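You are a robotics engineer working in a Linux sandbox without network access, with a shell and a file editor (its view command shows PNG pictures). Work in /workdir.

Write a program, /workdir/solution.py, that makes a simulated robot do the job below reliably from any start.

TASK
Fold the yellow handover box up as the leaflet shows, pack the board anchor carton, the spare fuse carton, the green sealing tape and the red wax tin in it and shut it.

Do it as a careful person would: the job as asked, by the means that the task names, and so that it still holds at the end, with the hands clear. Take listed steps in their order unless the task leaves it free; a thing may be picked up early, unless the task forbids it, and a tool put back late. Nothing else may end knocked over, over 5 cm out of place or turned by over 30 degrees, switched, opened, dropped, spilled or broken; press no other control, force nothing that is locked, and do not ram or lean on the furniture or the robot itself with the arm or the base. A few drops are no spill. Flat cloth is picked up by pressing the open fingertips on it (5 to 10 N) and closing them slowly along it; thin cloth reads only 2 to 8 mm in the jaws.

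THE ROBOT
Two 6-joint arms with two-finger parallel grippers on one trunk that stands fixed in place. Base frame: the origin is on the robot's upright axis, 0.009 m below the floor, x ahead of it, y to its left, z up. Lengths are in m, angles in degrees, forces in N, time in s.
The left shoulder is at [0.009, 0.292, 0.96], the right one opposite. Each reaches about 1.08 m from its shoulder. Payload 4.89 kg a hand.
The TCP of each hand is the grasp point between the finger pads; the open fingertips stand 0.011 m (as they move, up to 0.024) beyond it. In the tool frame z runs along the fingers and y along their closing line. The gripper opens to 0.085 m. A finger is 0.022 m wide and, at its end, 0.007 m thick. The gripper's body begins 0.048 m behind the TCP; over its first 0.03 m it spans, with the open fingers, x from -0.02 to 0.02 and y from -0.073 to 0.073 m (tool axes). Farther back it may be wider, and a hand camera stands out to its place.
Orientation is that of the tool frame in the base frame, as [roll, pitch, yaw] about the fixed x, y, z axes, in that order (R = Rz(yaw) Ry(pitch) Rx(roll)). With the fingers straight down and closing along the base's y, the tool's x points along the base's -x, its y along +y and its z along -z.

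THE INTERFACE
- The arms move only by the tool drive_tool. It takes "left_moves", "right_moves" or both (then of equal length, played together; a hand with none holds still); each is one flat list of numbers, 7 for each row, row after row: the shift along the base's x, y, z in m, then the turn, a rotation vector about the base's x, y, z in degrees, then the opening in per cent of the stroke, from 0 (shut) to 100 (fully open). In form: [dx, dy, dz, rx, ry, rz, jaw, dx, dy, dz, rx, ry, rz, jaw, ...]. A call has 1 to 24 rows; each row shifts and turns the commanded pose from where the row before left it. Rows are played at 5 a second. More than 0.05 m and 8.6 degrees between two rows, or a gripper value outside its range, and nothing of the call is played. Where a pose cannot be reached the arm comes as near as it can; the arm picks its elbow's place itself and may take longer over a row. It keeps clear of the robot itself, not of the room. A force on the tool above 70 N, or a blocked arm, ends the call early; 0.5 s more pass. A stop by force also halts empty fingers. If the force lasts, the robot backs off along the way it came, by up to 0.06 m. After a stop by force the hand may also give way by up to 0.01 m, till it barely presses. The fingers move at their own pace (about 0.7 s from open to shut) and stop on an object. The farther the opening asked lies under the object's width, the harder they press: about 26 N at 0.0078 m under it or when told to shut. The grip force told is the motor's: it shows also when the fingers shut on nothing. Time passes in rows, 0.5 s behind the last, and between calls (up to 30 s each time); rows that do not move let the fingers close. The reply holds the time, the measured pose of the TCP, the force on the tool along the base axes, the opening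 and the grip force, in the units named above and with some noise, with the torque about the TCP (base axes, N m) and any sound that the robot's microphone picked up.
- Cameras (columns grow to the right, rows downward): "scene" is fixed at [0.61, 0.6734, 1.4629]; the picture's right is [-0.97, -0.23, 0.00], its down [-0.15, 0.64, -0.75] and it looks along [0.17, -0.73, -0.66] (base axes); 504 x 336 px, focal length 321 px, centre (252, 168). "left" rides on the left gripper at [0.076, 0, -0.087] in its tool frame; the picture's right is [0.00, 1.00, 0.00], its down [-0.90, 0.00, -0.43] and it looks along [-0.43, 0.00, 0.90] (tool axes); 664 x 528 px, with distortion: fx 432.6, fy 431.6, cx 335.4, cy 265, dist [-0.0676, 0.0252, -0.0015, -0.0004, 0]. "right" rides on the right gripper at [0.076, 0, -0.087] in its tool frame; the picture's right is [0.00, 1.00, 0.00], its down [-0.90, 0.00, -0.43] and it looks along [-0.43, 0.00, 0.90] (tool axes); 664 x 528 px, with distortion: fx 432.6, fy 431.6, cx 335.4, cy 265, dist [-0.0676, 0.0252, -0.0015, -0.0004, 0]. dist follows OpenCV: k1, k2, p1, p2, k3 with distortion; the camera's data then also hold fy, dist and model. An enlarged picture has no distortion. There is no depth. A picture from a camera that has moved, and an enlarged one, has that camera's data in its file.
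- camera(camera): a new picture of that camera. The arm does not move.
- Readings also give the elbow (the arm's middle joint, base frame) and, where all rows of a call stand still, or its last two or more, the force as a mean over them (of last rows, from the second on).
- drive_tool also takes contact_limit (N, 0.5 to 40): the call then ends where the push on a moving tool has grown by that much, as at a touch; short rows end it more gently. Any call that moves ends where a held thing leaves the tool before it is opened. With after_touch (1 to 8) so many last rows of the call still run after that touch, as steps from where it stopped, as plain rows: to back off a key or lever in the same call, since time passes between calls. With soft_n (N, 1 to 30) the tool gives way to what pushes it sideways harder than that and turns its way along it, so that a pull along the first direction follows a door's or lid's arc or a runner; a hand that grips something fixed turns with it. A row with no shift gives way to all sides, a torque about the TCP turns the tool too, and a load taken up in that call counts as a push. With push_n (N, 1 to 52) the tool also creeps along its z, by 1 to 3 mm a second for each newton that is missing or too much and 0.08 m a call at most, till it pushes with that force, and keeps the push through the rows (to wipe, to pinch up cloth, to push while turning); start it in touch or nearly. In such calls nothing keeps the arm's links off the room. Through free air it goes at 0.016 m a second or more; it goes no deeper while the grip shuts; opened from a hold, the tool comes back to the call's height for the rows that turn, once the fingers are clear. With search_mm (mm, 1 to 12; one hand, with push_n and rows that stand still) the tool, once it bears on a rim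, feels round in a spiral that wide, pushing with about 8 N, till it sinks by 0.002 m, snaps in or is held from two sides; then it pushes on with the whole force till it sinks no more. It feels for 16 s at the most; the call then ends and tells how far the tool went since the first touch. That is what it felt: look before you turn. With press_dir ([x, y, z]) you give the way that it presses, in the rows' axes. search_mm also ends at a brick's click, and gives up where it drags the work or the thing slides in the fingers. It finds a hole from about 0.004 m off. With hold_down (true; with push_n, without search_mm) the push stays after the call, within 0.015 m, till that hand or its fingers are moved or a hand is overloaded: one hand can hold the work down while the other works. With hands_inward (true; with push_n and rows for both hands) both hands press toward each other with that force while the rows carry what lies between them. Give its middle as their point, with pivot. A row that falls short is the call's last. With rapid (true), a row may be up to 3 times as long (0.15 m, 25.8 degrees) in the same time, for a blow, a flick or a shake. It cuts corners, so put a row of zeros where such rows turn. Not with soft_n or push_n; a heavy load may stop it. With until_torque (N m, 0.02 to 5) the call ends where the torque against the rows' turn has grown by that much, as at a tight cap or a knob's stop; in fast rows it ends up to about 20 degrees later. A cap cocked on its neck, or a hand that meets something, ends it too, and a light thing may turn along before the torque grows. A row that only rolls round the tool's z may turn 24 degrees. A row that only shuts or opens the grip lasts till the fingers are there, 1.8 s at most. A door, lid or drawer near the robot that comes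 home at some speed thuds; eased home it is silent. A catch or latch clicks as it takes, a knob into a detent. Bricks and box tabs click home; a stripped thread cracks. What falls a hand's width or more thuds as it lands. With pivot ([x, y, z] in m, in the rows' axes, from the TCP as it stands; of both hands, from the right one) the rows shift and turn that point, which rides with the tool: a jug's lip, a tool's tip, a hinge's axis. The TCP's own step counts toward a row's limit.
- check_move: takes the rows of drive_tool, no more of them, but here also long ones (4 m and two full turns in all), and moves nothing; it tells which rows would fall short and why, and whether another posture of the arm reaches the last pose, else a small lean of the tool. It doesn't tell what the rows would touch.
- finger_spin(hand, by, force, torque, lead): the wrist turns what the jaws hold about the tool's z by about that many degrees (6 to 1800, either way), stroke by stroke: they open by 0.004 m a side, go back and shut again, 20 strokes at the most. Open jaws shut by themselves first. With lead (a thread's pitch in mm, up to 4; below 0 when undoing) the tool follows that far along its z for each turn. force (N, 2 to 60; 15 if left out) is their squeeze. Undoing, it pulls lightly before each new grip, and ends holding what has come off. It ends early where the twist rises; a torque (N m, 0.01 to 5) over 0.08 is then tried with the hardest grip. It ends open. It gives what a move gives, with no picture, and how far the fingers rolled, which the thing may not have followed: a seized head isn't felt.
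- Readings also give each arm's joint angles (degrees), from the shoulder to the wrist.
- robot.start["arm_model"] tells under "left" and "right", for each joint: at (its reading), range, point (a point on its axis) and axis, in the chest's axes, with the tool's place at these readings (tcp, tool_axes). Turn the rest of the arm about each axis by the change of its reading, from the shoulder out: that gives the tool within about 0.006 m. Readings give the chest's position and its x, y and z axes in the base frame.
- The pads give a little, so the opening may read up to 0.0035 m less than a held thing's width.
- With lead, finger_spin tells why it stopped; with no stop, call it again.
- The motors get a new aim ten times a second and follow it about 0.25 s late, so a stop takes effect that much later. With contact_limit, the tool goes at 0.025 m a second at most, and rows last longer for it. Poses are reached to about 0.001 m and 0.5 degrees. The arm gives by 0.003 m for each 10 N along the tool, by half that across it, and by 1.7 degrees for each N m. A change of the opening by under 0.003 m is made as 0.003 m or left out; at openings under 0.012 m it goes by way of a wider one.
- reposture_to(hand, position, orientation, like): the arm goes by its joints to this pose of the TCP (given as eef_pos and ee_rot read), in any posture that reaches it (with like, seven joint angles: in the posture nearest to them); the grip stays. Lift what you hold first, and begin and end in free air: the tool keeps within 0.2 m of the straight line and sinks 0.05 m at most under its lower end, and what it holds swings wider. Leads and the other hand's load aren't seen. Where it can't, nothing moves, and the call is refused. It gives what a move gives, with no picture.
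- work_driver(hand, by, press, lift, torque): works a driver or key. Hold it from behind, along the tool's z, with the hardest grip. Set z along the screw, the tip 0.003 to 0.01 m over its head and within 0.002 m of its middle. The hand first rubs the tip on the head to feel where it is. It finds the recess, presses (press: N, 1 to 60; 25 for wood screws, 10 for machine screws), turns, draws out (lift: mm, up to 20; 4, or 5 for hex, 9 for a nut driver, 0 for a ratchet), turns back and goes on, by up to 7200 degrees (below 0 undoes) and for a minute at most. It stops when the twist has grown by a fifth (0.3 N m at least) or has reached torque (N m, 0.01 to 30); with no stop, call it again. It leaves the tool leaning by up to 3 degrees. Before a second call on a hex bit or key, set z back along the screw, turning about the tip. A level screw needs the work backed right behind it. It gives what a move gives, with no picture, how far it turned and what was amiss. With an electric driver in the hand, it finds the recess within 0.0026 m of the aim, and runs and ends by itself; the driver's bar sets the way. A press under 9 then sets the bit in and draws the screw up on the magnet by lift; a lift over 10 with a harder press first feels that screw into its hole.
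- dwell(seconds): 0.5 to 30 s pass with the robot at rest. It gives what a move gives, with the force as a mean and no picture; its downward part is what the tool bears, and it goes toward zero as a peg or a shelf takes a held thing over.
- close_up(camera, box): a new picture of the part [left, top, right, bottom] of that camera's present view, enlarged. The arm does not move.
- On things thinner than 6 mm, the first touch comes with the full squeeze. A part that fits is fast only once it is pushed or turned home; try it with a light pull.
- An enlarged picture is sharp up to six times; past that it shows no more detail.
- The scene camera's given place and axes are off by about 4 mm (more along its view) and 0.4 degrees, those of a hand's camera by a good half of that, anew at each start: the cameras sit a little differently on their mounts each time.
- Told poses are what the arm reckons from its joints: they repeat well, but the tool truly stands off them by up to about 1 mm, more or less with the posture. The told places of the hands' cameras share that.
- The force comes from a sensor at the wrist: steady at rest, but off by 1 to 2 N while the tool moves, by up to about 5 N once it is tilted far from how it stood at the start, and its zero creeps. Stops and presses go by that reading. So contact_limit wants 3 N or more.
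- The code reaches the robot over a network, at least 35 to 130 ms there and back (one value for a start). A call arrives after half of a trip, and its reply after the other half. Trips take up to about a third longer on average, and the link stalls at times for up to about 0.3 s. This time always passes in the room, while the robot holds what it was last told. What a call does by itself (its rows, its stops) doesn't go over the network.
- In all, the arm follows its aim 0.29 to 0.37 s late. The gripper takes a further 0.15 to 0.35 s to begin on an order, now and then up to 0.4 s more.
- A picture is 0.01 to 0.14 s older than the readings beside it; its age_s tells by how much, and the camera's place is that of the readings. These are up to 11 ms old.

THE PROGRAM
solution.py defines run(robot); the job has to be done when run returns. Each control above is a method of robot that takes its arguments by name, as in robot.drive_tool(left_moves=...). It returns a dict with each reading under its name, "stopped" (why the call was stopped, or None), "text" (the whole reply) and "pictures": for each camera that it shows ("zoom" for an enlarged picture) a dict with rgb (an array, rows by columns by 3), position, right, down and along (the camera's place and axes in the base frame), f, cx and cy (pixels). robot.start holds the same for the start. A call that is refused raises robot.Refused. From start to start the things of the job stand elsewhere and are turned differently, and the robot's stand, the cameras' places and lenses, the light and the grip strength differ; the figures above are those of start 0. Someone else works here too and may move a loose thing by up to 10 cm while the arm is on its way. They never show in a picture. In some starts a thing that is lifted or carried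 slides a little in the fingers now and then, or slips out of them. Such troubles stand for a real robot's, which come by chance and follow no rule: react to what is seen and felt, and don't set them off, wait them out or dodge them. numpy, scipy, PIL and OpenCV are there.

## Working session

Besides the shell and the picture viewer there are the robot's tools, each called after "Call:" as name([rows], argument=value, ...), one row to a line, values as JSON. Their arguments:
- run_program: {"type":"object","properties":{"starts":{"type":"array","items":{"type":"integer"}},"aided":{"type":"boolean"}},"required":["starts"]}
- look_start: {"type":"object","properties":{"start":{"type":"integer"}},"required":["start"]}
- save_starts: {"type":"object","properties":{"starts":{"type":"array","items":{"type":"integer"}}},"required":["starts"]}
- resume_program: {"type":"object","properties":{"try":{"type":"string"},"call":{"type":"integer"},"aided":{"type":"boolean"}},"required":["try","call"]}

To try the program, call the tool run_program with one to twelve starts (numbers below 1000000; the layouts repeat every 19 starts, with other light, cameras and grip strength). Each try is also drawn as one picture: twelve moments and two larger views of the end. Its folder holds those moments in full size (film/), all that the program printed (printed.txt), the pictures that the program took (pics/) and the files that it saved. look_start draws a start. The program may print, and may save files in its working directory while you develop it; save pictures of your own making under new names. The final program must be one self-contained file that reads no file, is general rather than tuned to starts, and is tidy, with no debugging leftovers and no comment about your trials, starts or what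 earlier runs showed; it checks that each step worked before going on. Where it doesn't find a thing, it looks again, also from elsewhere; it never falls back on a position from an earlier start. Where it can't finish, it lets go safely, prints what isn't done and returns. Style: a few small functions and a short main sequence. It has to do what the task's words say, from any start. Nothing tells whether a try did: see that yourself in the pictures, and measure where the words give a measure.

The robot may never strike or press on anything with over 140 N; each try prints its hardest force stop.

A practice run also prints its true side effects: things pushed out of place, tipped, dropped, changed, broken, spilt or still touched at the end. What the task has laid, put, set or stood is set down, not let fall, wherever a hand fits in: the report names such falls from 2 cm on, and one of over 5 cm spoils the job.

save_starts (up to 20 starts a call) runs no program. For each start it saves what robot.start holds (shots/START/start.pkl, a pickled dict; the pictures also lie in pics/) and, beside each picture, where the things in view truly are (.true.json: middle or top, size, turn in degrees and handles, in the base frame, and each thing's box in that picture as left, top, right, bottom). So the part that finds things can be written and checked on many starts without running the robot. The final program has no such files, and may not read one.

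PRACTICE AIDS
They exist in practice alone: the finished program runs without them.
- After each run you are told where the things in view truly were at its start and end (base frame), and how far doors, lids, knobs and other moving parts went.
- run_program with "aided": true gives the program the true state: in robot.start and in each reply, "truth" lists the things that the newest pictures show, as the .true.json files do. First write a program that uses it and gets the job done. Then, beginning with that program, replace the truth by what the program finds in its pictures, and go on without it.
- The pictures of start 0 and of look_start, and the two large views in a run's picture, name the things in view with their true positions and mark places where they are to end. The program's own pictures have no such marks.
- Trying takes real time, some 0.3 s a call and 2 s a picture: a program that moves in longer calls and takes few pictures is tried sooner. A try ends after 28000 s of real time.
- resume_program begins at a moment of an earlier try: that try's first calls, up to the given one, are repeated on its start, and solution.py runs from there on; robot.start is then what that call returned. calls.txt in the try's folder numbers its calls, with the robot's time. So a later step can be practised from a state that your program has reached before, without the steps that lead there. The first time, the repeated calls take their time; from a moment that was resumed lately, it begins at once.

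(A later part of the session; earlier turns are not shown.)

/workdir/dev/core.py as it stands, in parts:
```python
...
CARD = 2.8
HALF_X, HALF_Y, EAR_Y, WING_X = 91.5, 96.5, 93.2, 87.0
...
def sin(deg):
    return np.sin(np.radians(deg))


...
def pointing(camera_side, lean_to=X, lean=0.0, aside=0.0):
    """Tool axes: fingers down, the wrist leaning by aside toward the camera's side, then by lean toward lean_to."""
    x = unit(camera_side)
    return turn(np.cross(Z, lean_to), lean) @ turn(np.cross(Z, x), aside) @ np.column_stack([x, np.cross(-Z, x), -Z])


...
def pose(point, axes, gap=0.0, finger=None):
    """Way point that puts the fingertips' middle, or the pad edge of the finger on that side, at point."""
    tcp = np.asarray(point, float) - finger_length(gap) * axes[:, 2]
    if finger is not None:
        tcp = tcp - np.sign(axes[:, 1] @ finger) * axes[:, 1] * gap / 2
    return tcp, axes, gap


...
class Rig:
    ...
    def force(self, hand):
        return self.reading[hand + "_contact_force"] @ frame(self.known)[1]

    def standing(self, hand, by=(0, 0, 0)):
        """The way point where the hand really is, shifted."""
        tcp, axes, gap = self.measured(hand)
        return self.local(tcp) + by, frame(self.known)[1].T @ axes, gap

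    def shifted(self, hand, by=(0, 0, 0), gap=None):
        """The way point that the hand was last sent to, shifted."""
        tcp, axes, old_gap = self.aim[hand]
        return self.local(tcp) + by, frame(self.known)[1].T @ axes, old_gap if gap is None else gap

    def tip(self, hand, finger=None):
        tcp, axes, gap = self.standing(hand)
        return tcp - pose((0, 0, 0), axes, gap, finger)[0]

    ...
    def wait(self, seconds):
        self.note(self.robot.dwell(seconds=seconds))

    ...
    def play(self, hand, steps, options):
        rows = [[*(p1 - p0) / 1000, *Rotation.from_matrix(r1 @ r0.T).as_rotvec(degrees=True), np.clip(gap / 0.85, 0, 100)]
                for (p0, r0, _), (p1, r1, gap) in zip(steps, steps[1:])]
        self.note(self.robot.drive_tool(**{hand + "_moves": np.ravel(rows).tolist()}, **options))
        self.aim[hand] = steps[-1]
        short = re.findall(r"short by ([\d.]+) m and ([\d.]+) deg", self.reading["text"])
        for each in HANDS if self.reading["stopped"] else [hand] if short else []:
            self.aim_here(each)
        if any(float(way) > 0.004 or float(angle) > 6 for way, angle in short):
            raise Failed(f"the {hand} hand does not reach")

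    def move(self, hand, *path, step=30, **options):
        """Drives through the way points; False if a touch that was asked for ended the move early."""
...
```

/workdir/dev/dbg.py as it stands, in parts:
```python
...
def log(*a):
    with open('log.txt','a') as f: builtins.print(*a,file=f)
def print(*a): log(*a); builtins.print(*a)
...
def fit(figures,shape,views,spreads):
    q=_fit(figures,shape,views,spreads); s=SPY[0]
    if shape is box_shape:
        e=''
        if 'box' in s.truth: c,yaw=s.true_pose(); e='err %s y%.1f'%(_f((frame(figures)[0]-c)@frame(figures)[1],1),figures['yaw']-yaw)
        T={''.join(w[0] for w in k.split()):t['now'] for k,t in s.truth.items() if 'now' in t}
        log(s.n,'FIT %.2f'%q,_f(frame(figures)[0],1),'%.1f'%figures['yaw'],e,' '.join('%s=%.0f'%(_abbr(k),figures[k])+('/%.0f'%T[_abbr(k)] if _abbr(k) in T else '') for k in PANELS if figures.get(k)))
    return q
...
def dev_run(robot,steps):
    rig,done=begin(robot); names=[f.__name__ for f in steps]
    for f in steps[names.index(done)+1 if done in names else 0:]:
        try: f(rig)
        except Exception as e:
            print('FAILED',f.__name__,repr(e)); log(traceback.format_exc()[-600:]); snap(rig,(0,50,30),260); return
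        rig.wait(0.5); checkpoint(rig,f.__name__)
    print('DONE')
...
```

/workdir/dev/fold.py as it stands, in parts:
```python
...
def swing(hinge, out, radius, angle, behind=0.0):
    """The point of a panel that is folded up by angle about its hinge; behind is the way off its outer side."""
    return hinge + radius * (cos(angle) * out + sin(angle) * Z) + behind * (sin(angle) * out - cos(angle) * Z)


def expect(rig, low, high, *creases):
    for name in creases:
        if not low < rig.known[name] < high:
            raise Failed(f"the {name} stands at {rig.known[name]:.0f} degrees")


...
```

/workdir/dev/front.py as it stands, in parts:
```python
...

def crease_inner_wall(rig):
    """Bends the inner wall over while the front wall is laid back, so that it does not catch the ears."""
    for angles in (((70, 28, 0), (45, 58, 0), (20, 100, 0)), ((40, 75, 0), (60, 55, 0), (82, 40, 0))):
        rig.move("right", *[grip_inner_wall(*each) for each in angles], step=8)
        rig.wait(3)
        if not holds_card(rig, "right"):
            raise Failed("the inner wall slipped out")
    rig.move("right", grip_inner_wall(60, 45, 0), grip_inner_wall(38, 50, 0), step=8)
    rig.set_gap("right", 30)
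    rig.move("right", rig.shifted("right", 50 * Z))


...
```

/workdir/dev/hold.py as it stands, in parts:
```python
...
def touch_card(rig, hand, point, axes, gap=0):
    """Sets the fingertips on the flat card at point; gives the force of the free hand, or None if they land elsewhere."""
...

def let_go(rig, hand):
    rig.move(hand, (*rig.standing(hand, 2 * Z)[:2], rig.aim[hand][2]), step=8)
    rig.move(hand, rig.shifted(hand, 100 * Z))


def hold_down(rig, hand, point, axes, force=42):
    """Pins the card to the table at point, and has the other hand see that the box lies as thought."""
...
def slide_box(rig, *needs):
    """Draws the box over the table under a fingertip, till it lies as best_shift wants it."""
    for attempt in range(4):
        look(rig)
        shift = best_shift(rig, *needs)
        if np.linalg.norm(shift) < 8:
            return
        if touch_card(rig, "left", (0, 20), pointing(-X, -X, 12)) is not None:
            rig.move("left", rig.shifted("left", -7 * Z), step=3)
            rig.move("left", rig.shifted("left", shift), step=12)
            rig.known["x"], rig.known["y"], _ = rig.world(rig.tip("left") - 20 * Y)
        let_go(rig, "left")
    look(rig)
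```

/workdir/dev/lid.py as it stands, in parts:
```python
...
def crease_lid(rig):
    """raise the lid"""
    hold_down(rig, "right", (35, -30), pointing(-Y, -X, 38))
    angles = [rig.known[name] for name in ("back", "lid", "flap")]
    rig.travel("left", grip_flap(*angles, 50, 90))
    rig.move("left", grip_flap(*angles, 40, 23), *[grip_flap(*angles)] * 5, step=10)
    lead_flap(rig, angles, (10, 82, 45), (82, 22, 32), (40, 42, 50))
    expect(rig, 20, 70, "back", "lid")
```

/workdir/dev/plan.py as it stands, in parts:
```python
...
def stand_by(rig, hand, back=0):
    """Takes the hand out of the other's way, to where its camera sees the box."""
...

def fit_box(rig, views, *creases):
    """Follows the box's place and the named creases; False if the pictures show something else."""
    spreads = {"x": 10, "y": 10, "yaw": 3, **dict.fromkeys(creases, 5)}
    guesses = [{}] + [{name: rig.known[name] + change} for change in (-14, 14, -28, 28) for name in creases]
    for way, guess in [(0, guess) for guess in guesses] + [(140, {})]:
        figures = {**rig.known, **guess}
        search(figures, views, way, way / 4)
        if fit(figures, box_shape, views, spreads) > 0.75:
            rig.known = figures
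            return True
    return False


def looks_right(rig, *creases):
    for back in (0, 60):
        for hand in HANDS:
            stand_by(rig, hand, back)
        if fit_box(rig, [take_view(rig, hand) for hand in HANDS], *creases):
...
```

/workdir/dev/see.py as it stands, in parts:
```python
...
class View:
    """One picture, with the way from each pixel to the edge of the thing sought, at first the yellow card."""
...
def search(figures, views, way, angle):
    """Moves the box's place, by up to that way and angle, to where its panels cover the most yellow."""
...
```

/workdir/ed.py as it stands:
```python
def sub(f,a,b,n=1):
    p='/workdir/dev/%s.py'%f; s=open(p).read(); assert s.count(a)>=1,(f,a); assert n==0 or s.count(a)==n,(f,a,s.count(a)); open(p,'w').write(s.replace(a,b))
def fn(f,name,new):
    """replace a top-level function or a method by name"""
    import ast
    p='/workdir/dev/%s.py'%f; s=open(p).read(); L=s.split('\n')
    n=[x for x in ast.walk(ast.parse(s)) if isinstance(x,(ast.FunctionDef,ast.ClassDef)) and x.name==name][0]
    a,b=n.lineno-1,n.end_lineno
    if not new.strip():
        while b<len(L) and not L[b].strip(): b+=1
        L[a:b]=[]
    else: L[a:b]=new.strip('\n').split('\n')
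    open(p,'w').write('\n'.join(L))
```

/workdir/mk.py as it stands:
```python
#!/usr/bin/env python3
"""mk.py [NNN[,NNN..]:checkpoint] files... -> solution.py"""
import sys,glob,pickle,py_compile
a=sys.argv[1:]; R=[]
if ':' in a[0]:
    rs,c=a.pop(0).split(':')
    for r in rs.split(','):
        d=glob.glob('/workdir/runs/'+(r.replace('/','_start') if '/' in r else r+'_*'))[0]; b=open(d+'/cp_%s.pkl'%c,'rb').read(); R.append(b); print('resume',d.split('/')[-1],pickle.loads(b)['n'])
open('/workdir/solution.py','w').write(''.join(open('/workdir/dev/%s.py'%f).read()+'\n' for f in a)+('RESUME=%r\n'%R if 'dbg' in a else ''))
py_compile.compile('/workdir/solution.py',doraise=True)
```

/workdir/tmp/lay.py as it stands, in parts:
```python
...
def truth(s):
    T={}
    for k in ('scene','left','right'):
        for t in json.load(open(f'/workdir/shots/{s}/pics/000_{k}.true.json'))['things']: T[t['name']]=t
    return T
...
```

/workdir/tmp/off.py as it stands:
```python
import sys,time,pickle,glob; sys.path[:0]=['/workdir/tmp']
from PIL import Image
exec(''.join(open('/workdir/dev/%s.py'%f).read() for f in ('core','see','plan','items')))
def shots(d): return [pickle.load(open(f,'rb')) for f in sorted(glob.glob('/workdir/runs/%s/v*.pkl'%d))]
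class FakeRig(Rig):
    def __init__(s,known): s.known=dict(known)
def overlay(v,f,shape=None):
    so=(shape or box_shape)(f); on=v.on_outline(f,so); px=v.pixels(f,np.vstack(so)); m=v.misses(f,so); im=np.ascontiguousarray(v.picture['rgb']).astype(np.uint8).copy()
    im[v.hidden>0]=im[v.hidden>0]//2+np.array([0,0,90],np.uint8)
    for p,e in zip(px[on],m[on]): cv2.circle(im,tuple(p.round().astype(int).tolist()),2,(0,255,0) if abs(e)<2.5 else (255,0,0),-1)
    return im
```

Call:
run_program(starts=[0,9,10], aided=true)

```text
start 0: the program ran to its end; ended at 1119 s after 641 calls; force stops 0; side effects: none; picture: runs/044_start0/film.png
truly, at the start (base frame, m): yellow handover box middle [0.763, -0.014, 0.755], turned -22.0 degrees; board anchor carton middle [0.739, -0.327, 0.776], turned 46.0 degrees; yellow handover box inside top [0.764, -0.012, 0.757], turned -22.0 degrees; spare fuse carton middle [0.739, -0.459, 0.776], turned 52.0 degrees; green sealing tape middle [0.804, -0.383, 0.775], turned 49.0 degrees; red wax tin middle [0.674, -0.403, 0.776], turned 49.0 degrees; yellow handover box left side middle [0.654, 0.031, 0.755], turned to 0.0 degrees (shut 90.0, open 0.0); yellow handover box left back ear middle [0.7, 0.144, 0.755], turned to 0.0 degrees (shut 90.0, open 0.0); yellow handover box left front ear middle [0.608, -0.082, 0.755], turned to -0.0 degrees (shut 90.0, open 0.0); spares board middle [0.739, -0.393, 0.76], turned 49.0 degrees; yellow handover box back wall middle [0.81, 0.1, 0.755], turned to -0.0 degrees (shut 90.0, open 0.0); yellow handover box front wall middle [0.716, -0.128, 0.755], turned to -0.0 degrees (shut 90.0, open 0.0); yellow handover box left lid wing middle [0.756, 0.254, 0.755],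 turned to 0.0 degrees (shut 90.0, open 0.0); yellow handover box wall top middle [0.705, -0.155, 0.755], turned to -0.0 degrees (shut 90.0, open 0.0); yellow handover box inner wall middle [0.694, -0.183, 0.755], turned to -0.0 degrees (shut 90.0, open 0.0)
truly, at the end (base frame, m): yellow handover box middle [0.71, 0.008, 0.755], turned -25.0 degrees; board anchor carton middle [0.739, -0.327, 0.776], turned 46.0 degrees; yellow handover box inside top [0.711, 0.01, 0.757], turned -25.0 degrees; spare fuse carton middle [0.739, -0.459, 0.776], turned 52.0 degrees; green sealing tape middle [0.804, -0.383, 0.775], turned 49.0 degrees; red wax tin middle [0.674, -0.403, 0.776], turned 49.0 degrees; yellow handover box wall top middle [0.671, -0.077, 0.809], turned to 81.1 degrees (shut 90.0, open 0.0); yellow handover box left lid wing middle [0.699, 0.187, 0.877], turned to 95.7 degrees (shut 90.0, open 0.0); yellow handover box left front ear middle [0.614, -0.05, 0.782], turned to 89.9 degrees (shut 90.0, open 0.0); yellow handover box lid flap middle [0.793, 0.188, 0.971], turned to 49.4 degrees (shut 90.0, open 0.0); yellow handover box front wall middle [0.67, -0.08, 0.782], turned to 89.6 degrees (shut 90.0, open 0.0); yellow handover box inner wall middle [0.673, -0.073, 0.783], turned to 98.1 degrees (shut 90.0, open 0.0); yellow handover box left side middle [0.626, 0.047, 0.782], turned to 88.7 degrees (shut 90.0, open 0.0); yellow handover box lid middle [0.784, 0.168, 0.866], turned to 40.9 degrees (shut 90.0, open 0.0); yellow handover box right side middle [0.794, -0.03, 0.782], turned to 88.7 degrees (shut 90.0, open 0.0); yellow handover box left back ear middle [0.693, 0.123, 0.782], turned to 82.4 degrees (shut 90.0, open 0.0)
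truly, parts that move: yellow handover box left side turns from 90 (shut) to 0 (open) degrees: 0 at the start, 0 to 160.7 on the way, 88.7 at the end; yellow handover box left back ear turns from 90 (shut) to 0 (open) degrees: 0 at the start, -77.3 to 139.5 on the way, 82.4 at the end; yellow handover box left front ear turns from 90 (shut) to 0 (open) degrees: -0 at the start, -77.3 to 139.9 on the way, 89.9 at the end; yellow handover box back wall turns from 90 (shut) to 0 (open) degrees: -0 at the start, -0 to 83.9 on the way, 28.2 at the end; yellow handover box front wall turns from 90 (shut) to 0 (open) degrees: -0 at the start, -0 to 91.1 on the way, 89.6 at the end; yellow handover box left lid wing turns from 90 (shut) to 0 (open) degrees: 0 at the start, 0 to 164.6 on the way, 95.7 at the end; yellow handover box wall top turns from 90 (shut) to 0 (open) degrees: -0 at the start, -0 to 97.7 on the way, 81.1 at the end; yellow handover box inner wall turns from 90 (shut) to 0 (open) degrees: -0 at the start, -5.5 to 109.2 on the way, 98.1 at the end
FAILED crease_lid Failed('the back stands at 19 degrees')

start 9: the program ran to its end; ended at 942 s after 547 calls; force stops 0; side effects: none; picture: runs/044_start9/film.png
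truly, at the start (base frame, m): yellow handover box middle [0.735, 0.304, 0.746], turned -16.0 degrees; board anchor carton middle [0.78, -0.023, 0.767], turned 57.0 degrees; yellow handover box inside top [0.735, 0.306, 0.748], turned -16.0 degrees; spare fuse carton middle [0.806, -0.152, 0.767], turned 63.0 degrees; green sealing tape middle [0.855, -0.065, 0.766], turned 60.0 degrees; red wax tin middle [0.731, -0.11, 0.767], turned 60.0 degrees; yellow handover box left front ear middle [0.588, 0.219, 0.746], turned to -0.0 degrees (shut 90.0, open 0.0); yellow handover box left side middle [0.621, 0.337, 0.746], turned to 0.0 degrees (shut 90.0, open 0.0); yellow handover box front wall middle [0.701, 0.186, 0.746], turned to -0.0 degrees (shut 90.0, open 0.0); yellow handover box left back ear middle [0.655, 0.455, 0.746], turned to 0.0 degrees (shut 90.0, open 0.0); yellow handover box wall top middle [0.693, 0.157, 0.746], turned to -0.0 degrees (shut 90.0, open 0.0); yellow handover box inner wall middle [0.684, 0.129, 0.746], turned to 0.0 degrees (shut 90.0, open 0.0); yellow handover box back wall middle [0.769, 0.423, 0.746], turned to -0.0 degrees (shut 90.0, open 0.0); spares board middle [0.793, -0.087, 0.751], turned 60.0 degrees; yellow handover box right front ear middle [0.814, 0.154, 0.746], turned to -0.0 degrees (shut 90.0, open 0.0); yellow handover box right side middle [0.848, 0.272, 0.746], turned to 0.0 degrees (shut 90.0, open 0.0)
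truly, at the end (base frame, m): yellow handover box middle [0.678, 0.162, 0.746], turned -17.0 degrees; board anchor carton middle [0.78, -0.023, 0.767], turned 57.0 degrees; yellow handover box inside top [0.679, 0.164, 0.748], turned -17.0 degrees; spare fuse carton middle [0.806, -0.152, 0.767], turned 63.0 degrees; green sealing tape middle [0.855, -0.065, 0.766], turned 60.0 degrees; yellow handover box right back ear middle [0.767, 0.238, 0.773], turned to 80.7 degrees (shut 90.0, open 0.0); yellow handover box back wall middle [0.714, 0.28, 0.746], turned to -0.0 degrees (shut 90.0, open 0.0); yellow handover box left back ear middle [0.647, 0.275, 0.773], turned to 80.1 degrees (shut 90.0, open 0.0); yellow handover box lid middle [0.749, 0.393, 0.75], turned to 2.5 degrees (shut 90.0, open 0.0); yellow handover box right lid wing middle [0.83, 0.371, 0.771], turned to 96.0 degrees (shut 90.0, open 0.0); yellow handover box right side middle [0.766, 0.135, 0.773], turned to 89.0 degrees (shut 90.0, open 0.0); yellow handover box left lid wing middle [0.668, 0.42, 0.771], turned to 94.9 degrees (shut 90.0, open 0.0); yellow handover box left side middle [0.59, 0.189, 0.773], turned to 89.0 degrees (shut 90.0, open 0.0); yellow handover box wall top middle [0.651, 0.073, 0.8], turned to 86.8 degrees (shut 90.0, open 0.0); yellow handover box inner wall middle [0.652, 0.076, 0.774], turned to 92.4 degrees (shut 90.0, open 0.0); yellow handover box lid flap middle [0.779, 0.492, 0.773], turned to 55.1 degrees (shut 90.0, open 0.0)
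truly, parts that move: yellow handover box left front ear turns from 90 (shut) to 0 (open) degrees: -0 at the start, -78.3 to 140.2 on the way, 89.6 at the end; yellow handover box left side turns from 90 (shut) to 0 (open) degrees: 0 at the start, 0 to 161 on the way, 89 at the end; yellow handover box front wall turns from 90 (shut) to 0 (open) degrees: -0 at the start, -0.2 to 91 on the way, 89.5 at the end; yellow handover box left back ear turns from 90 (shut) to 0 (open) degrees: 0 at the start, -78.3 to 139.3 on the way, 80.1 at the end; yellow handover box wall top turns from 90 (shut) to 0 (open) degrees: -0 at the start, -0.2 to 98.3 on the way, 86.8 at the end; yellow handover box inner wall turns from 90 (shut) to 0 (open) degrees: 0 at the start, -3 to 109.2 on the way, 92.4 at the end; yellow handover box back wall turns from 90 (shut) to 0 (open) degrees: -0 at the start, -1 to 85.6 on the way, -0 at the end; yellow handover box right front ear turns from 90 (shut) to 0 (open) degrees: -0 at the start, -72.9 to 140.2 on the way, 89.6 at the end
FAILED fold_wings Failed('the right hand does not reach')

start 10: the program ran to its end; ended at 612 s after 344 calls; force stops 0; side effects: spares is still touched; picture: runs/044_start10/film.png
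truly, at the start (base frame, m): yellow handover box middle [0.832, 0.186, 0.739], turned 10.0 degrees; board anchor carton middle [0.796, -0.177, 0.76], turned -179.0 degrees; yellow handover box inside top [0.832, 0.187, 0.74], turned 10.0 degrees; spare fuse carton middle [0.889, -0.084, 0.759], turned -173.0 degrees; green sealing tape middle [0.79, -0.092, 0.759], turned -176.0 degrees; red wax tin middle [0.896, -0.17, 0.759], turned -176.0 degrees; yellow handover box left back ear middle [0.694, 0.285, 0.739], turned to 0.0 degrees (shut 90.0, open 0.0); yellow handover box left side middle [0.716, 0.165, 0.739], turned to 0.0 degrees (shut 90.0, open 0.0); yellow handover box left lid wing middle [0.683, 0.408, 0.739], turned to 0.0 degrees (shut 90.0, open 0.0); yellow handover box back wall middle [0.81, 0.307, 0.739], turned to -0.0 degrees (shut 90.0, open 0.0); yellow handover box left front ear middle [0.738, 0.044, 0.739], turned to -0.0 degrees (shut 90.0, open 0.0); yellow handover box lid middle [0.79, 0.423, 0.739], turned to -0.0 degrees (shut 90.0, open 0.0); yellow handover box front wall middle [0.854, 0.064, 0.739], turned to -0.0 degrees (shut 90.0, open 0.0); spares board middle [0.843, -0.131, 0.743], turned -176.0 degrees; yellow handover box wall top middle [0.86, 0.035, 0.739], turned to -0.0 degrees (shut 90.0, open 0.0); yellow handover box right back ear middle [0.927, 0.327, 0.739], turned to 0.0 degrees (shut 90.0, open 0.0)
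truly, at the end (base frame, m): yellow handover box middle [0.799, 0.148, 0.739], turned 7.0 degrees; board anchor carton middle [0.796, -0.177, 0.76], turned -179.0 degrees; yellow handover box inside top [0.799, 0.15, 0.74], turned 7.0 degrees; spare fuse carton middle [0.889, -0.084, 0.759], turned -173.0 degrees; green sealing tape middle [0.79, -0.092, 0.759], turned -176.0 degrees; red wax tin middle [0.896, -0.17, 0.759], turned -176.0 degrees; yellow handover box left side middle [0.708, 0.137, 0.765], turned to 90.4 degrees (shut 90.0, open 0.0); yellow handover box inner wall middle [0.81, 0.059, 0.765], turned to 85.7 degrees (shut 90.0, open 0.0); yellow handover box front wall middle [0.811, 0.052, 0.765], turned to 89.5 degrees (shut 90.0, open 0.0); yellow handover box wall top middle [0.81, 0.055, 0.791], turned to 93.5 degrees (shut 90.0, open 0.0); yellow handover box right side middle [0.889, 0.159, 0.765], turned to 90.4 degrees (shut 90.0, open 0.0); yellow handover box left front ear middle [0.749, 0.048, 0.765], turned to 89.6 degrees (shut 90.0, open 0.0); yellow handover box left back ear middle [0.725, 0.238, 0.765], turned to 80.8 degrees (shut 90.0, open 0.0); yellow handover box right back ear middle [0.849, 0.253, 0.765], turned to 80.5 degrees (shut 90.0, open 0.0); yellow handover box back wall middle [0.784, 0.271, 0.739], turned to 0.0 degrees (shut 90.0, open 0.0); yellow handover box lid middle [0.77, 0.388, 0.739], turned to -0.0 degrees (shut 90.0, open 0.0)
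truly, parts that move: yellow handover box left back ear turns from 90 (shut) to 0 (open) degrees: 0 at the start, -77.7 to 140.2 on the way, 80.8 at the end; yellow handover box left side turns from 90 (shut) to 0 (open) degrees: 0 at the start, -0.1 to 160.8 on the way, 90.4 at the end; yellow handover box left lid wing turns from 90 (shut) to 0 (open) degrees: 0 at the start, 0 to 0 on the way, -0 at the end; yellow handover box back wall turns from 90 (shut) to 0 (open) degrees: -0 at the start, -0.2 to 0.6 on the way, 0 at the end; yellow handover box left front ear turns from 90 (shut) to 0 (open) degrees: -0 at the start, -77.8 to 140.1 on the way, 89.6 at the end; yellow handover box lid turns from 90 (shut) to 0 (open) degrees: -0 at the start, -0 to 0.1 on the way, -0 at the end; yellow handover box front wall turns from 90 (shut) to 0 (open) degrees: -0 at the start, -0.7 to 91 on the way, 89.5 at the end; yellow handover box wall top turns from 90 (shut) to 0 (open) degrees: -0 at the start, -0.2 to 98.1 on the way, 93.5 at the end
FAILED place_tray Failed('the left hand does not reach')
```

```bash
cd /workdir; grep checkpoint runs/044_start0/log.txt | awk '{printf "%s %s %s; ",$3,$4,$5}'; echo; ./sec 044/0 raise_front 120 | tail -n 6;  ./sec 044/0 roll_front 120; ./sec 044/0 lock_front 120 | awk '/=|click/'; ./sec 044/0 crease_lid 170 | tail -n +9; grep FIT runs/044_start0/log.txt | tail -9 | head -5 | sed 's/fw=.*bw/bw/; s/rs=.*//'
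```

```text
survey 47 t=76; place_blank 72 t=112; raise_sides 178 t=282; turn_ears_in 245 t=426; raise_front 293 t=510; roll_front 311 t=552; lock_front 346 t=620; place_tray 355 t=630; raise_back 406 t=734; pin_lid 419 t=755; fold_wings 605 t=1048; 
288 R -17.3,-120.1,82.8 g85.1 F -0.7,0.1,-0.7 | -0.8,0.9,1.2 y0.1 fw=0 iw=-0 wt=30 
289 R -18.0,-178.3,33.5 g85.1 F -0.6,-1.3,-0.4 | -0.8,0.9,1.2 y0.1  
290 R -17.7,-122.7,66.0 g85.1 F -1.1,-4.3,-0.8 | -0.8,0.9,1.2 y0.1 fw=12 iw=7 wt=53 
291 R -17.4,-161.8,44.4 g4.0 F 0.8,-10.2,0.4 | -0.8,0.9,1.2 y0.1 fw=13 iw=1 wt=50 
292 R -17.1,-87.4,86.8 g3.2 F 1.2,-3.2,7.3 | -0.8,0.9,1.2 y0.1 fw=88 iw=-6 lfe=89 ls=85 rfe=89 rs=85 wt=23 
== checkpoint raise_front 293 t=510
294 R -17.2,-130.8,47.7 g2.9 F -0.7,-1.2,5.3 | -0.8,0.9,1.2 y0.1 fw=18 iw=10 lfe=81 rfe=81 wt=91 
295 wait wt=92 
296 R -17.0,-88.7,81.3 g3.2 F 1.5,-2.5,3.6 | -0.8,0.9,1.2 y0.1 fw=77 iw=-2 lfe=88 ls=84 rfe=88 rs=84 wt=48 
298 R -17.1,-139.6,65.5 g3.2 F 0.8,-3.7,3.4 | -0.8,0.9,1.2 y0.1 fw=35 lfe=81 rfe=81 wt=56 
299 R -16.6,-138.6,66.7 g30.1 F -0.0,-0.2,0.0 | -0.8,0.9,1.2 y0.1 fw=35 iw=-1 wt=51 
300 R -16.3,-139.3,116.6 g30.1 F 0.7,0.6,0.0 | -0.8,0.9,1.2 y0.1  
301 R -16.8,-191.8,58.1 g51.2 F -0.0,-1.3,-0.7 | -0.8,0.9,1.2 y0.1  
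302 R -17.1,-80.5,60.4 g51.5 F 0.0,-5.1,3.1 | -0.8,0.9,1.2 y0.1 fw=91 iw=3 lfe=98 rfe=98 wt=60 
303 R -16.5,-77.7,56.0 g46.4 F -0.4,-3.6,3.0 | -0.8,0.9,1.2 y0.1 iw=18 lfe=99 rfe=99 rs=85 wt=65 !! row 4 (right hand): 
304 R -17.9,-77.6,52.7 g46.4 F 1.4,-3.2,3.8 | -0.8,0.9,1.2 y0.1 ls=86 rs=86 wt=70 
305 R -18.4,-77.7,42.8 g43.5 F -0.1,-2.2,1.4 | -0.8,0.9,1.2 y0.1 fw=88 iw=20 lfe=90 ls=89 rfe=90 rs=89 wt=91 
306 R -18.0,-80.3,37.3 g34.7 F -0.0,-1.9,6.5 | -0.8,0.9,1.2 y0.1 fw=90 iw=31 ls=90 rs=90 wt=98 
307 R -18.6,-83.5,27.5 g28.5 F 0.4,-1.1,2.4 | -0.8,0.9,1.2 y0.1 iw=51 !! row 4 (right hand): the held thing left the too
308 R -18.6,-83.9,27.1 g28.0 F -1.4,3.2,2.7 | -0.8,0.9,1.2 y0.1 iw=52 
309 R -18.6,-83.4,27.8 g32.3 F -0.1,2.6,1.7 | -0.8,0.9,1.2 y0.1 iw=48 wt=97 
310 R -18.2,-88.6,16.2 g18.4 F 1.8,7.9,0.1 | -1.0,0.8,1.2 y-0.1 iw=91 wt=78 
311 wait iw=92 
== checkpoint roll_front 311 t=552
312 R -19.0,-88.7,15.7 g22.7 F -0.0,2.2,0.1 | -1.0,0.8,1.2 y-0.1 fw=89 iw=87 wt=80 
313 R -18.4,-88.3,16.6 g18.9 F 0.4,5.8,-0.5 | -1.0,0.8,1.2 y-0.1 iw=89 
317 L 62.1,-95.7,71.7 g0.0 F 0.7,1.0,0.4 | -1.1,-0.4,1.2 y0.1 wt=79 
318 R -18.1,-89.6,17.0 g24.0 F 0.2,0.4,0.1 | -0.9,-2.7,1.9 y0.4 iw=82 wt=80 
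319 R -18.3,-90.0,17.0 g18.4 F 0.0,0.0,-0.1 | -1.9,-0.7,1.9 y0.5 iw=91 wt=78 
326 wait iw=90 
327 R -19.2,-89.5,15.5 g24.0 F 0.1,0.0,0.6 | -1.8,-0.3,1.2 y0.5 iw=88 wt=80 
328 L 62.1,-95.3,71.4 g0.0 F -0.0,1.0,-0.8 | -1.9,-3.4,1.2 y0.6 iw=83 
329 R -17.6,-89.6,13.8 g28.8 F 0.6,0.5,1.8 | -1.9,-4.9,1.2 y0.6 iw=79 
330 R -17.9,-93.4,15.8 g9.6 F 0.0,0.0,-0.1 | -2.0,0.1,2.6 y0.4 fw=90 iw=109 wt=71 
333 L 61.9,-91.5,57.3 g0.0 F -3.7,-1.8,14.1 | -1.4,0.8,1.2 y0.4 iw=106 wt=74 
334 L 61.7,-91.2,56.4 g0.0 F -5.6,-1.8,19.7 | -1.4,0.8,1.2 y0.4 iw=100 wt=80 !! heard: click, click
335 L 62.0,-90.7,56.2 g0.0 F -7.3,-3.5,27.2 | -1.4,0.8,1.2 y0.4 wt=81 
336 L 62.4,-90.1,55.5 g0.0 F -7.9,-3.8,32.4 | -1.4,0.6,1.2 y0.5 iw=94 wt=87 
337 L 62.5,-90.1,54.7 g0.0 F -11.4,-4.3,38.0 | -1.4,0.6,1.2 y0.5 iw=86 wt=94 
341 L 61.9,-93.8,71.7 g0.0 F -0.1,1.1,-0.9 | -1.5,0.5,1.2 y0.7 iw=85 
== checkpoint lock_front 346 t=620
616 FIT 0.99 711.1,7.8,752.7 -24.1 err 1.1,0.3,-1.2 y0.4 fw=90/90 wt=88/86 iw=92/93 bw=-3/0 l=7/3 lf=56/56 rs=89/89 rlw=97/94 rbe=81/81 rfe=90/90 ls=89/89 llw=97/96 lbe=8
618 L 0.6,378.5,85.3 g49.6 F 0.3,1.0,-1.4 | -1.0,-0.3,1.2 y-0.4  
619 L 1.0,342.1,26.0 g3.2 F 0.2,-1.7,-1.6 | -1.0,-0.3,1.2 y-0.4 lf=56 
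620 L -0.3,126.2,209.5 g3.2 F -6.3,-0.9,4.0 | -1.0,-0.3,1.2 y-0.4 l=80 lf=46 
622 L -0.6,44.6,243.4 g3.2 F -4.2,0.2,-4.3 | -1.0,-0.3,1.2 y-0.4 iw=98 l=32 lf=30 rbe=88 wt=81 
624 L 1.0,147.9,231.8 g3.2 F -1.6,-1.5,2.0 | -0.8,-0.2,1.2 y-0.4 l=44 lf=50 rbe=84 
625 wait l=45 
626 L 1.5,145.2,233.2 g49.6 F 0.3,-1.3,1.9 | -0.8,-0.2,1.2 y-0.4 l=41 rbe=82 
627 L 0.8,101.4,283.1 g49.6 F 0.3,-0.4,1.4 | -0.7,-0.1,1.2 y-0.5 bw=28 
629 L -220.3,199.6,299.0 g85.1 F 0.9,-0.3,-0.1 | -0.7,-0.1,1.2 y-0.5 lbe=82 
630 R 35.4,-29.9,8.4 g0.0 F 1.6,0.4,-0.2 | -0.9,-0.2,1.2 y-0.5  
631 R 35.0,-29.9,108.5 g0.0 F 1.5,0.2,-0.2 | -0.9,-0.2,1.2 y-0.5  
633 L -221.1,199.2,300.2 g85.1 F 1.5,-0.3,0.5 | -0.9,-0.2,1.2 y-0.5  
635 R -70.8,-206.7,229.6 g85.1 F 0.1,0.2,-0.5 | -1.0,-0.3,1.2 y-0.4  
639 FIT 0.75 711.2,7.7,752.7 -24.4 err 1.2,0.3,-1.2 y0.1 fw=90/90 wt=88/81 iw=92/98 bw=19/28 l=73/41 lf=50/49 rs=89/89 rlw=97/94 rbe=81/82 rfe=90/90 ls=89/89 llw=97/96 lb
FAILED crease_lid Failed('the back stands at 19 degrees')
244 FIT 0.94 711.4,5.5,752.7 -24.3 err 0.2,0.6,-1.2 y0.7 
256 FIT 0.91 711.4,4.9,752.7 -24.6 err 0.4,0.0,-1.2 y-0.1 
354 FIT 0.97 711.2,5.9,752.7 -23.4 err 0.8,0.3,-1.2 y0.6 fw=90/90 wt=88/94 iw=92/85 
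366 FIT 1.00 711.2,5.9,752.7 -23.4 err 0.8,0.3,-1.2 y0.7 fw=90/90 wt=88/94 iw=92/85 
405 FIT 0.97 709.7,4.2,752.7 -23.6 err 0.8,-0.6,-1.2 y0.3 bw=29/28 l=21/23 lf=2/0 
```

```bash
cd /workdir; ./sec 044/9 fold_wings 400 | tail -n 4; ./sec 044/9 place_tray 100 | grep SHIFT; ./sec 044/10 place_tray 400 | sed 's/fw=90.*//' | tail -n 9
```

```text
543 L -70.7,255.9,229.2 g85.0 F 0.2,-0.9,-0.6 | -0.8,1.1,0.5 y-0.7  
544 R 16.1,127.9,8.8 g85.0 F -0.1,-0.5,1.4 | -0.7,0.9,0.5 y-0.7 l=2 
545 R 15.2,125.0,100.3 g85.0 F 0.5,-0.9,1.1 | -0.7,0.9,0.5 y-0.7  !! right hand out of reach, approached as far as the arm can: row 4 (row 4: joint 3 at its end (1 is at the shoulder); short by 0.009 m and 0.0 degrees)
FAILED fold_wings Failed('the right hand does not reach')
SHIFT 10,-95,0 reach [-5, 40, 99, 152] edge [-2, 43, 130]
SHIFT -5,-20,0 reach [-1, 44, 104, 155] edge [-5, 39, 125]
SHIFT 0,0,0 reach [-6, 39, 101, 153] edge [-2, 42, 129]
332 R -70.4,-207.7,229.5 g85.2 F 0.2,-0.6,-0.2 | 0.8,1.2,-0.1 y-0.2  
336 FIT 0.96 787.5,252.8,737.4 7.3 err -0.2,-0.2,0.1 y0.3 
SHIFT -10,-155,0 reach [26, 9, 98, 97] edge [76, 39, 10]
338 L -0.2,19.5,73.6 g0.0 F -0.3,0.0,1.2 | 0.1,-0.0,-0.1 y0.0  
339 L 0.0,19.8,16.7 g0.0 F -0.6,0.1,1.3 | 0.1,-0.0,-0.1 y0.0  
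340 L 0.1,19.7,5.0 g0.0 F -0.5,-0.1,1.4 | 0.1,-0.0,-0.1 y0.0  !! row 10 (left hand): touch
341 L 0.1,19.8,4.6 g0.0 F -3.9,1.1,15.0 | 0.1,-0.0,-0.1 y0.0  
342 L -8.3,-107.5,4.6 g0.0 F -1.0,5.2,13.1 | -2.1,-105.4,-0.1 y-0.4  !! left hand out of reach, approached as far as the arm can: row 12 (row 12: the arm would meet the other arm; short by 0.012 m and 0.0 degrees)
FAILED place_tray Failed('the left hand does not reach')
```

```bash
cd /workdir; cat > tmp/pry.py <<'EOF'
import re,glob,sys,numpy as np
for f in sorted(glob.glob('runs/%s_*/log.txt'%sys.argv[1])):
    L=[re.match(r'(\d+) ([LR]) (\S+) g(\S+) F (\S+)(.*)',l) for l in open(f)]; L=[m for m in L if m]
    P=[np.array(m[3].split(','),float) for m in L]; F=[np.array(m[5].split(','),float) for m in L]
    for i in range(len(L)-11):
        if float(L[i][4])>84 and 70<P[i][2]<78 and 8<P[i+1][2]<14 and P[i+2][2]<8:
            out=P[i+2]-P[i+3]; out[2]=0; out=np.round(out/np.linalg.norm(out))
            k=next(j for j in range(i+3,len(L)-1) if int(L[j+1][1])>int(L[j][1])+1)
            nm=re.findall(r'(\w+)=(\S+)',' '.join(m[6] for m in L[i+3:k+2]))
            fr=lambda a,b:' '.join('%.0f'%((F[j]-F[i+1])@out) for j in range(a,b))
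            print(f[14:16].rstrip('/'),L[i][1],'r%.1f'%(P[k-7]@out+42.3),'lv %.1f %.1f Fz %.0f'%(P[i+2][2],P[k-7][2],(F[k-7]-F[i+1])[2]),fr(i+3,k-6),'|',fr(k-6,k+1),nm and nm[0][0],','.join(v for n,v in nm if n==nm[0][0]))
EOF
python3 tmp/pry.py 044
```

```text
0 85 r143.1 lv 4.1 3.9 Fz 3 3 4 12 8 | 10 10 9 10 0 1 0 rs 3,8,15,23,7
0 102 r141.3 lv 3.6 3.9 Fz 1 1 3 13 12 | 8 9 9 8 8 7 6 rs 12,17,24,31,38,46,53,26
0 123 r145.6 lv 5.1 4.3 Fz 5 10 14 | 9 10 10 0 0 0 -0 ls 3,7,15,2
0 138 r144.0 lv 5.0 4.1 Fz 6 5 12 13 | 12 8 10 10 10 10 0 ls 4,10,17,24,32,41,16
0 154 r140.2 lv 4.5 4.3 Fz 4 1 1 10 15 | 9 6 6 4 7 6 6 ls 20,25,32,38,45,52,59,30
0 258 r206.3 lv 4.7 4.2 Fz 6 5 14 15 | 13 9 9 9 7 0 0 iw 2,3,9,15,-1
0 274 r204.9 lv 4.6 4.2 Fz 5 4 8 13 | 8 6 6 5 5 4 3 iw 1,4,7,10,13,-0
0 368 r375.5 lv 3.4 3.8 Fz 4 4 5 12 9 | 9 10 8 8 6 4 3 l 3,7,12,20,31,42,51
0 421 r133.2 lv 3.9 3.9 Fz 2 8 9 | 10 8 10 1 -0 0 -0 rlw 4,9,14,0
0 436 r130.1 lv 3.6 3.9 Fz 1 3 14 12 | 11 9 11 0 0 -0 0 rlw 4,9,14,2
0 452 r129.4 lv 3.8 3.9 Fz 1 2 8 9 | 10 11 10 9 0 -0 0 rlw 6,10,16,21,5
0 468 r127.3 lv 3.9 4.2 Fz 1 3 5 14 13 | 11 11 10 9 10 8 9 rlw 8,13,19,27,34,42,49,24
0 489 r132.9 lv 4.8 3.9 Fz 6 13 12 | 9 9 -1 -0 -0 -0 0 llw 2,8,0
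0 504 r131.0 lv 4.5 3.9 Fz 6 5 13 10 | 8 10 -0 0 1 0 1 llw 2,6,0
0 520 r129.9 lv 4.6 3.8 Fz 5 4 11 13 | 10 9 10 -0 1 -0 0 llw 1,7,13,0
0 536 r128.7 lv 4.4 4.0 Fz 6 4 7 12 | 11 8 9 12 0 -0 0 llw 1,6,12,19,3
0 552 r127.1 lv 4.7 4.0 Fz 4 4 4 10 12 | 11 9 10 11 10 11 10 llw 5,9,16,23,30,38,46,22
0 573 r377.5 lv 4.0 4.4 Fz 1 4 11 9 | 11 9 9 8 9 8 7 lf 4,10,17,25,34,42,50,24
10 101 r143.8 lv 3.6 4.2 Fz 2 4 6 15 8 | 9 9 10 11 8 0 1 rs 2,8,15,23,30,9
10 118 r141.7 lv 3.5 4.0 Fz 1 3 4 13 12 | 10 8 7 8 8 7 7 rs 14,18,26,33,40,48,55,28
10 139 r143.7 lv 1.9 0.3 Fz 6 5 12 14 | 12 9 10 12 12 10 8 ls 2,8,15,23,32,42,50,24
10 241 r207.3 lv 3.2 2.8 Fz 5 2 7 7 | 7 8 9 10 6 -0 0 fw 1,2,4,5,0
10 257 r205.2 lv 3.4 2.9 Fz 5 2 6 11 9 | 7 7 5 6 5 4 3 iw 1,3,6,10,12,-0
9 101 r142.6 lv 4.2 4.2 Fz 2 3 5 13 10 | 11 8 11 9 0 0 0 rs 4,8,16,24,8
9 118 r140.7 lv 4.1 4.8 Fz 1 3 3 12 13 | 10 9 6 9 8 7 7 rs 13,17,24,31,39,46,54,27
9 139 r145.1 lv 1.1 0.1 Fz 6 8 13 | 11 10 10 11 10 9 8 ls 2,8,16,24,34,42,51,25
9 240 r206.7 lv 4.6 4.2 Fz 7 6 12 13 | 11 10 10 9 6 0 0 iw 1,4,9,15,-2
9 256 r204.4 lv 4.7 4.6 Fz 4 4 8 13 | 11 4 5 5 6 3 4 iw 1,3,6,10,13,-0
9 381 r376.6 lv 4.2 4.2 Fz 3 3 6 13 7 | 9 8 8 8 5 4 3 l 3,7,12,22,32,41,50
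9 434 r130.5 lv 4.5 4.5 Fz 1 4 12 11 | 9 10 9 10 0 0 0 rlw 4,9,15,23,6
9 450 r128.1 lv 4.0 4.3 Fz 2 4 6 13 10 | 10 7 9 9 9 8 9 rlw 11,15,22,28,36,43,51,25
9 471 r132.9 lv 4.2 4.2 Fz 4 12 11 | 9 7 9 0 0 0 0 llw 3,8,13,0
9 486 r130.6 lv 4.6 4.1 Fz 4 6 13 11 | 10 9 8 10 10 0 0 llw 3,8,13,21,29,8
9 502 r127.6 lv 4.4 4.1 Fz 6 4 3 12 11 | 8 9 8 10 9 9 8 llw 11,15,22,27,34,42,50,24
9 523 r377.4 lv 4.4 4.4 Fz 1 4 13 11 | 10 10 10 9 7 8 7 lf 5,10,17,26,34,42,50,24
```

```bash
cd /workdir/tmp; cat > t5.py <<'EOF'
from off import *
S=shots('044_start0')[-2:]
V=[View(s['camera'],s['picture']) for s in S]; f=dict(S[0]['known']); print({k:round(v) for k,v in f.items() if type(k)==str})
sp={"x": 10, "y": 10, "yaw": 3, 'back':5,'lid':5,'flap':5}
for g in ({},{'back':28,'lid':41}):
    f={**S[0]['known'],**g}; t=time.time()
    print(fit(f,box_shape,V,sp),{k:round(f[k]) for k in sp},time.time()-t)
Image.fromarray(np.hstack([overlay(v,f) for v in V])).save('/workdir/tmp/m.png')
EOF
python3 t5.py
```

```text
{'x': 711, 'y': 8, 'z': 753, 'yaw': -24, 'far side': 89, 'far back ear': 81, 'far front ear': 90, 'near side': 89, 'near back ear': 81, 'near front ear': 90, 'front': 90, 'wall top': 88, 'inner wall': 92, 'back': 40, 'lid': 42, 'flap': 50, 'far wing': 97, 'near wing': 97}
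0.7516339869281046 {'x': 711, 'y': 8, 'yaw': -24, 'back': 19, 'lid': 73, 'flap': 50} 0.2620975971221924
0.9583333333333334 {'x': 711, 'y': 8, 'yaw': -25, 'back': 28, 'lid': 42, 'flap': 44} 0.19237947463989258
```

View /workdir/tmp/m.png

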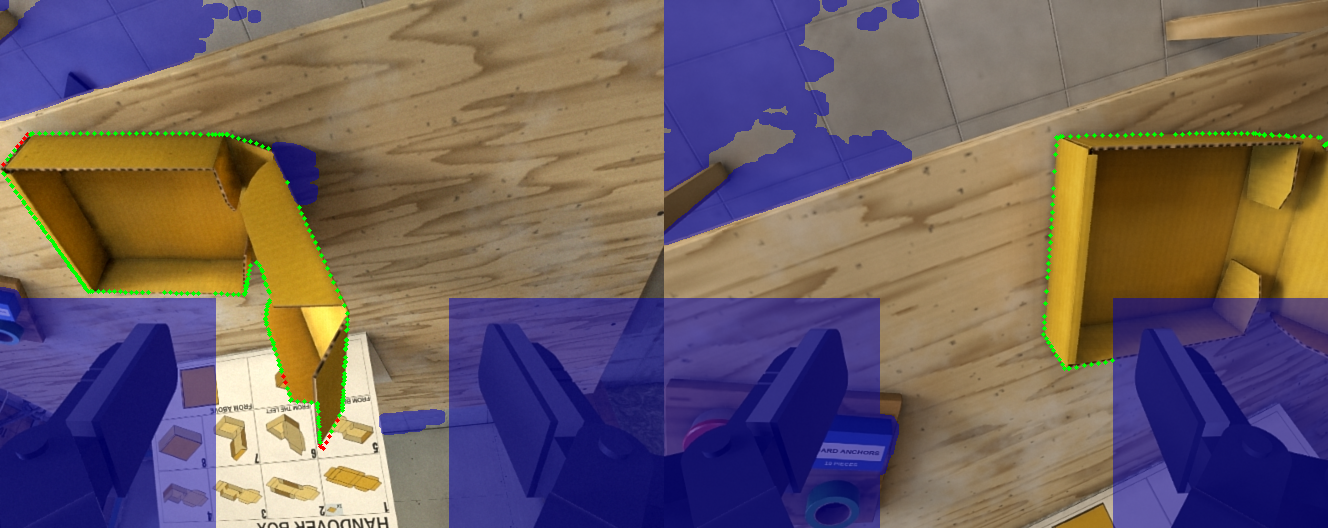

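```bash
cd /workdir; cat > tmp/e.py <<'EOF'
import sys; sys.path.insert(0,'/workdir')
from ed import *
fn('plan','fit_box','''
def fit_box(rig, views, *creases):
    """Follows the box's place and the named creases; False if the pictures show something else."""
    spreads = {"x": 10, "y": 10, "yaw": 3, **dict.fromkeys(creases, 5)}
    guesses = [{}] + [{name: rig.known[name] + change} for change in (-12, 12, -26, 26) for name in creases]
    best, best_share = None, 0.75
    for way, guess in [(0, guess) for guess in guesses] + [(140, {})]:
        figures = {**rig.known, **guess}
        search(figures, views, way, way / 4)
        share = fit(figures, box_shape, views, spreads)
        if share > best_share:
            best, best_share = figures, share
        if share > 0.88:
            break
    rig.known = best or rig.known
    return best is not None
''')
fn('hold','let_go','''
def let_go(rig, hand):
    tcp, axes, _ = rig.standing(hand, 3 * Z)
    rig.move(hand, (tcp, axes, rig.aim[hand][2]), step=8)
    rig.move(hand, rig.shifted(hand, 30 * Z - 80 * axes[:, 2]))
''')
sub('hold','''        if touch_card(rig, "left", (0, 20)''','''        stand_by(rig, "right", max(-shift[1], 0))
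        if touch_card(rig, "left", (0, 20)''')
sub('core','float(way) > 0.004 or float(angle) > 6','float(way) > 0.015 or float(angle) > 10')
sub('lid','(40, 42, 50))','(32, 42, 50))')
sub('lid','expect(rig, 20, 70, "back", "lid")','expect(rig, 15, 70, "back", "lid")')
sub('lid','''"flap")



def crease''','''"flap")


def crease''')
EOF
python3 tmp/e.py; cat > dev/y3.py <<'EOF'
def trial(rig,name,hinge,out,width,lean,press,aside,stages,step):
    hand='left'; axes=pointing(Y,out,lean,aside); hinge=np.array([*hinge,CARD/2])
    def at(r, up, angle=0):
        return pose(swing(hinge, out, r, angle) + (up - CARD / 2) * Z, axes, 85, out)
    rig.move(hand,rig.shifted(hand,15*Z),at(width+14,25),at(width+14,7)); rig.wait(0.5); free=rig.force(hand)
    rig.move(hand,at(width+14,-2.5),step=3)
    for r in width-np.arange(-3,16,3):
        rig.move(hand,at(r,-2.5),step=3)
        if (rig.force(hand)-free)@out>6.5: break
    r,level=(rig.tip(hand, out) - hinge) @ out-0.45*press,rig.tip(hand,out)[2]
    rig.move(hand,at(r,level-2))
    z0=rig.tip(hand,out)[2]; a0=rig.robot.truth[name]['now']; F=rig.force(hand)-free
    s='EXP %s l%g p%g a%g s%g: a0 %.1f z0 %.1f F %.0f,%.0f |'%(name[0],lean,press,aside,step,a0,z0,F@out,F[2]); last=0
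    for a in stages:
        if a: rig.move(hand,*[at(r,level,b) for b in np.linspace(last,a,3)[1:]],step=step); last=a
        else: rig.wait(3)
        an=rig.robot.truth[name]['now']; F=rig.force(hand)-free; lag=rig.tip(hand,out)[2]-z0-width*(sin(an)-sin(a0))
        if lag>3: s+=' SLIP'; break
        s+=' %.0f lag %.2f F %.0f;'%(an,lag,F@out)
    log(s)
    rig.move(hand,at(width+14,0,last),step=4)
def exper(rig):
    for rep in range(2):
      for lean,press,aside,stages,step in [(6,9,0,(6,12,17,0),3),(6,13,0,(6,12,17,0),3),(3,9,0,(6,12,17,0),3),(3,13,0,(6,12,17,0),3),(6,11,0,(17,0),0.7),(4,11,8,(6,12,17,0),3),(12,11,0,(6,12,17,0),3)]:
        for name,s in (('right lid wing',1),('left lid wing',-1)):
            trial(rig,name,(s*WING_X,290-15*rep),s*X,42.5,lean,press,aside,stages,step)
def run(robot): dev_run(robot,[pin_lid,exper])
EOF
./mk.py 044/0:pin_lid $(cat parts) dbg y3
```

```text
resume 044_start0 419
```

Call:
resume_program(try="044_start0", call=419, aided=true)

```text
start 0: the program ran to its end; ended at 1243 s after 303 calls; force stops 0; side effects: spares is still touched; spares lid is still touched; picture: runs/045_start0/film.png
truly, at the start (base frame, m): yellow handover box middle [0.763, -0.014, 0.755], turned -22.0 degrees; board anchor carton middle [0.739, -0.327, 0.776], turned 46.0 degrees; yellow handover box inside top [0.764, -0.012, 0.757], turned -22.0 degrees; spare fuse carton middle [0.739, -0.459, 0.776], turned 52.0 degrees; green sealing tape middle [0.804, -0.383, 0.775], turned 49.0 degrees; red wax tin middle [0.674, -0.403, 0.776], turned 49.0 degrees; yellow handover box left side middle [0.654, 0.031, 0.755], turned to 0.0 degrees (shut 90.0, open 0.0); yellow handover box left back ear middle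 [0.7, 0.144, 0.755], turned to 0.0 degrees (shut 90.0, open 0.0); yellow handover box left front ear middle [0.608, -0.082, 0.755], turned to -0.0 degrees (shut 90.0, open 0.0); spares board middle [0.739, -0.393, 0.76], turned 49.0 degrees; yellow handover box back wall middle [0.81, 0.1, 0.755], turned to -0.0 degrees (shut 90.0, open 0.0); yellow handover box front wall middle [0.716, -0.128, 0.755], turned to -0.0 degrees (shut 90.0, open 0.0); yellow handover box left lid wing middle [0.756, 0.254, 0.755], turned to 0.0 degrees (shut 90.0, open 0.0); yellow handover box wall top middle [0.705, -0.155, 0.755], turned to -0.0 degrees (shut 90.0, open 0.0); yellow handover box inner wall middle [0.694, -0.183, 0.755], turned to -0.0 degrees (shut 90.0, open 0.0)
truly, at the end (base frame, m): yellow handover box middle [0.711, 0.009, 0.755], turned -24.0 degrees; board anchor carton middle [0.739, -0.327, 0.776], turned 46.0 degrees; yellow handover box inside top [0.711, 0.01, 0.757], turned -24.0 degrees; spare fuse carton middle [0.739, -0.459, 0.776], turned 52.0 degrees; green sealing tape middle [0.804, -0.383, 0.775], turned 49.0 degrees; red wax tin middle [0.674, -0.403, 0.776], turned 49.0 degrees; yellow handover box back wall middle [0.76, 0.121, 0.755], turned to -0.0 degrees (shut 90.0, open 0.0); yellow handover box left lid wing middle [0.711, 0.276, 0.755], turned to 0.0 degrees (shut 90.0, open 0.0); yellow handover box right back ear middle [0.808, 0.073, 0.782], turned to 80.7 degrees (shut 90.0, open 0.0); yellow handover box left back ear middle [0.693, 0.124, 0.782], turned to 80.2 degrees (shut 90.0, open 0.0); yellow handover box lid middle [0.808, 0.229, 0.755], turned to 0.0 degrees (shut 90.0, open 0.0); yellow handover box lid flap middle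 [0.854, 0.333, 0.755], turned to 0.3 degrees (shut 90.0, open 0.0); yellow handover box right side middle [0.795, -0.029, 0.782], turned to 89.0 degrees (shut 90.0, open 0.0); yellow handover box right lid wing middle [0.908, 0.189, 0.759], turned to 9.7 degrees (shut 90.0, open 0.0); yellow handover box left side middle [0.626, 0.046, 0.782], turned to 89.0 degrees (shut 90.0, open 0.0); yellow handover box inner wall middle [0.674, -0.074, 0.783], turned to 92.9 degrees (shut 90.0, open 0.0)
truly, parts that move: yellow handover box left side turns from 90 (shut) to 0 (open) degrees: 0 at the start, 0 to 160.7 on the way, 89 at the end; yellow handover box left back ear turns from 90 (shut) to 0 (open) degrees: 0 at the start, -77.3 to 139.5 on the way, 80.2 at the end; yellow handover box left front ear turns from 90 (shut) to 0 (open) degrees: -0 at the start, -77.3 to 139.9 on the way, 89.6 at the end; yellow handover box back wall turns from 90 (shut) to 0 (open) degrees: -0 at the start, -0 to 83.9 on the way, -0 at the end; yellow handover box front wall turns from 90 (shut) to 0 (open) degrees: -0 at the start, -0 to 91.1 on the way, 89.5 at the end; yellow handover box left lid wing turns from 90 (shut) to 0 (open) degrees: 0 at the start, 0 to 13.6 on the way, 0 at the end; yellow handover box wall top turns from 90 (shut) to 0 (open) degrees: -0 at the start, -0 to 97.7 on the way, 86.3 at the end; yellow handover box inner wall turns from 90 (shut) to 0 (open) degrees: -0 at the start, -5.5 to 109.2 on the way, 92.9 at the end
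DONE
```

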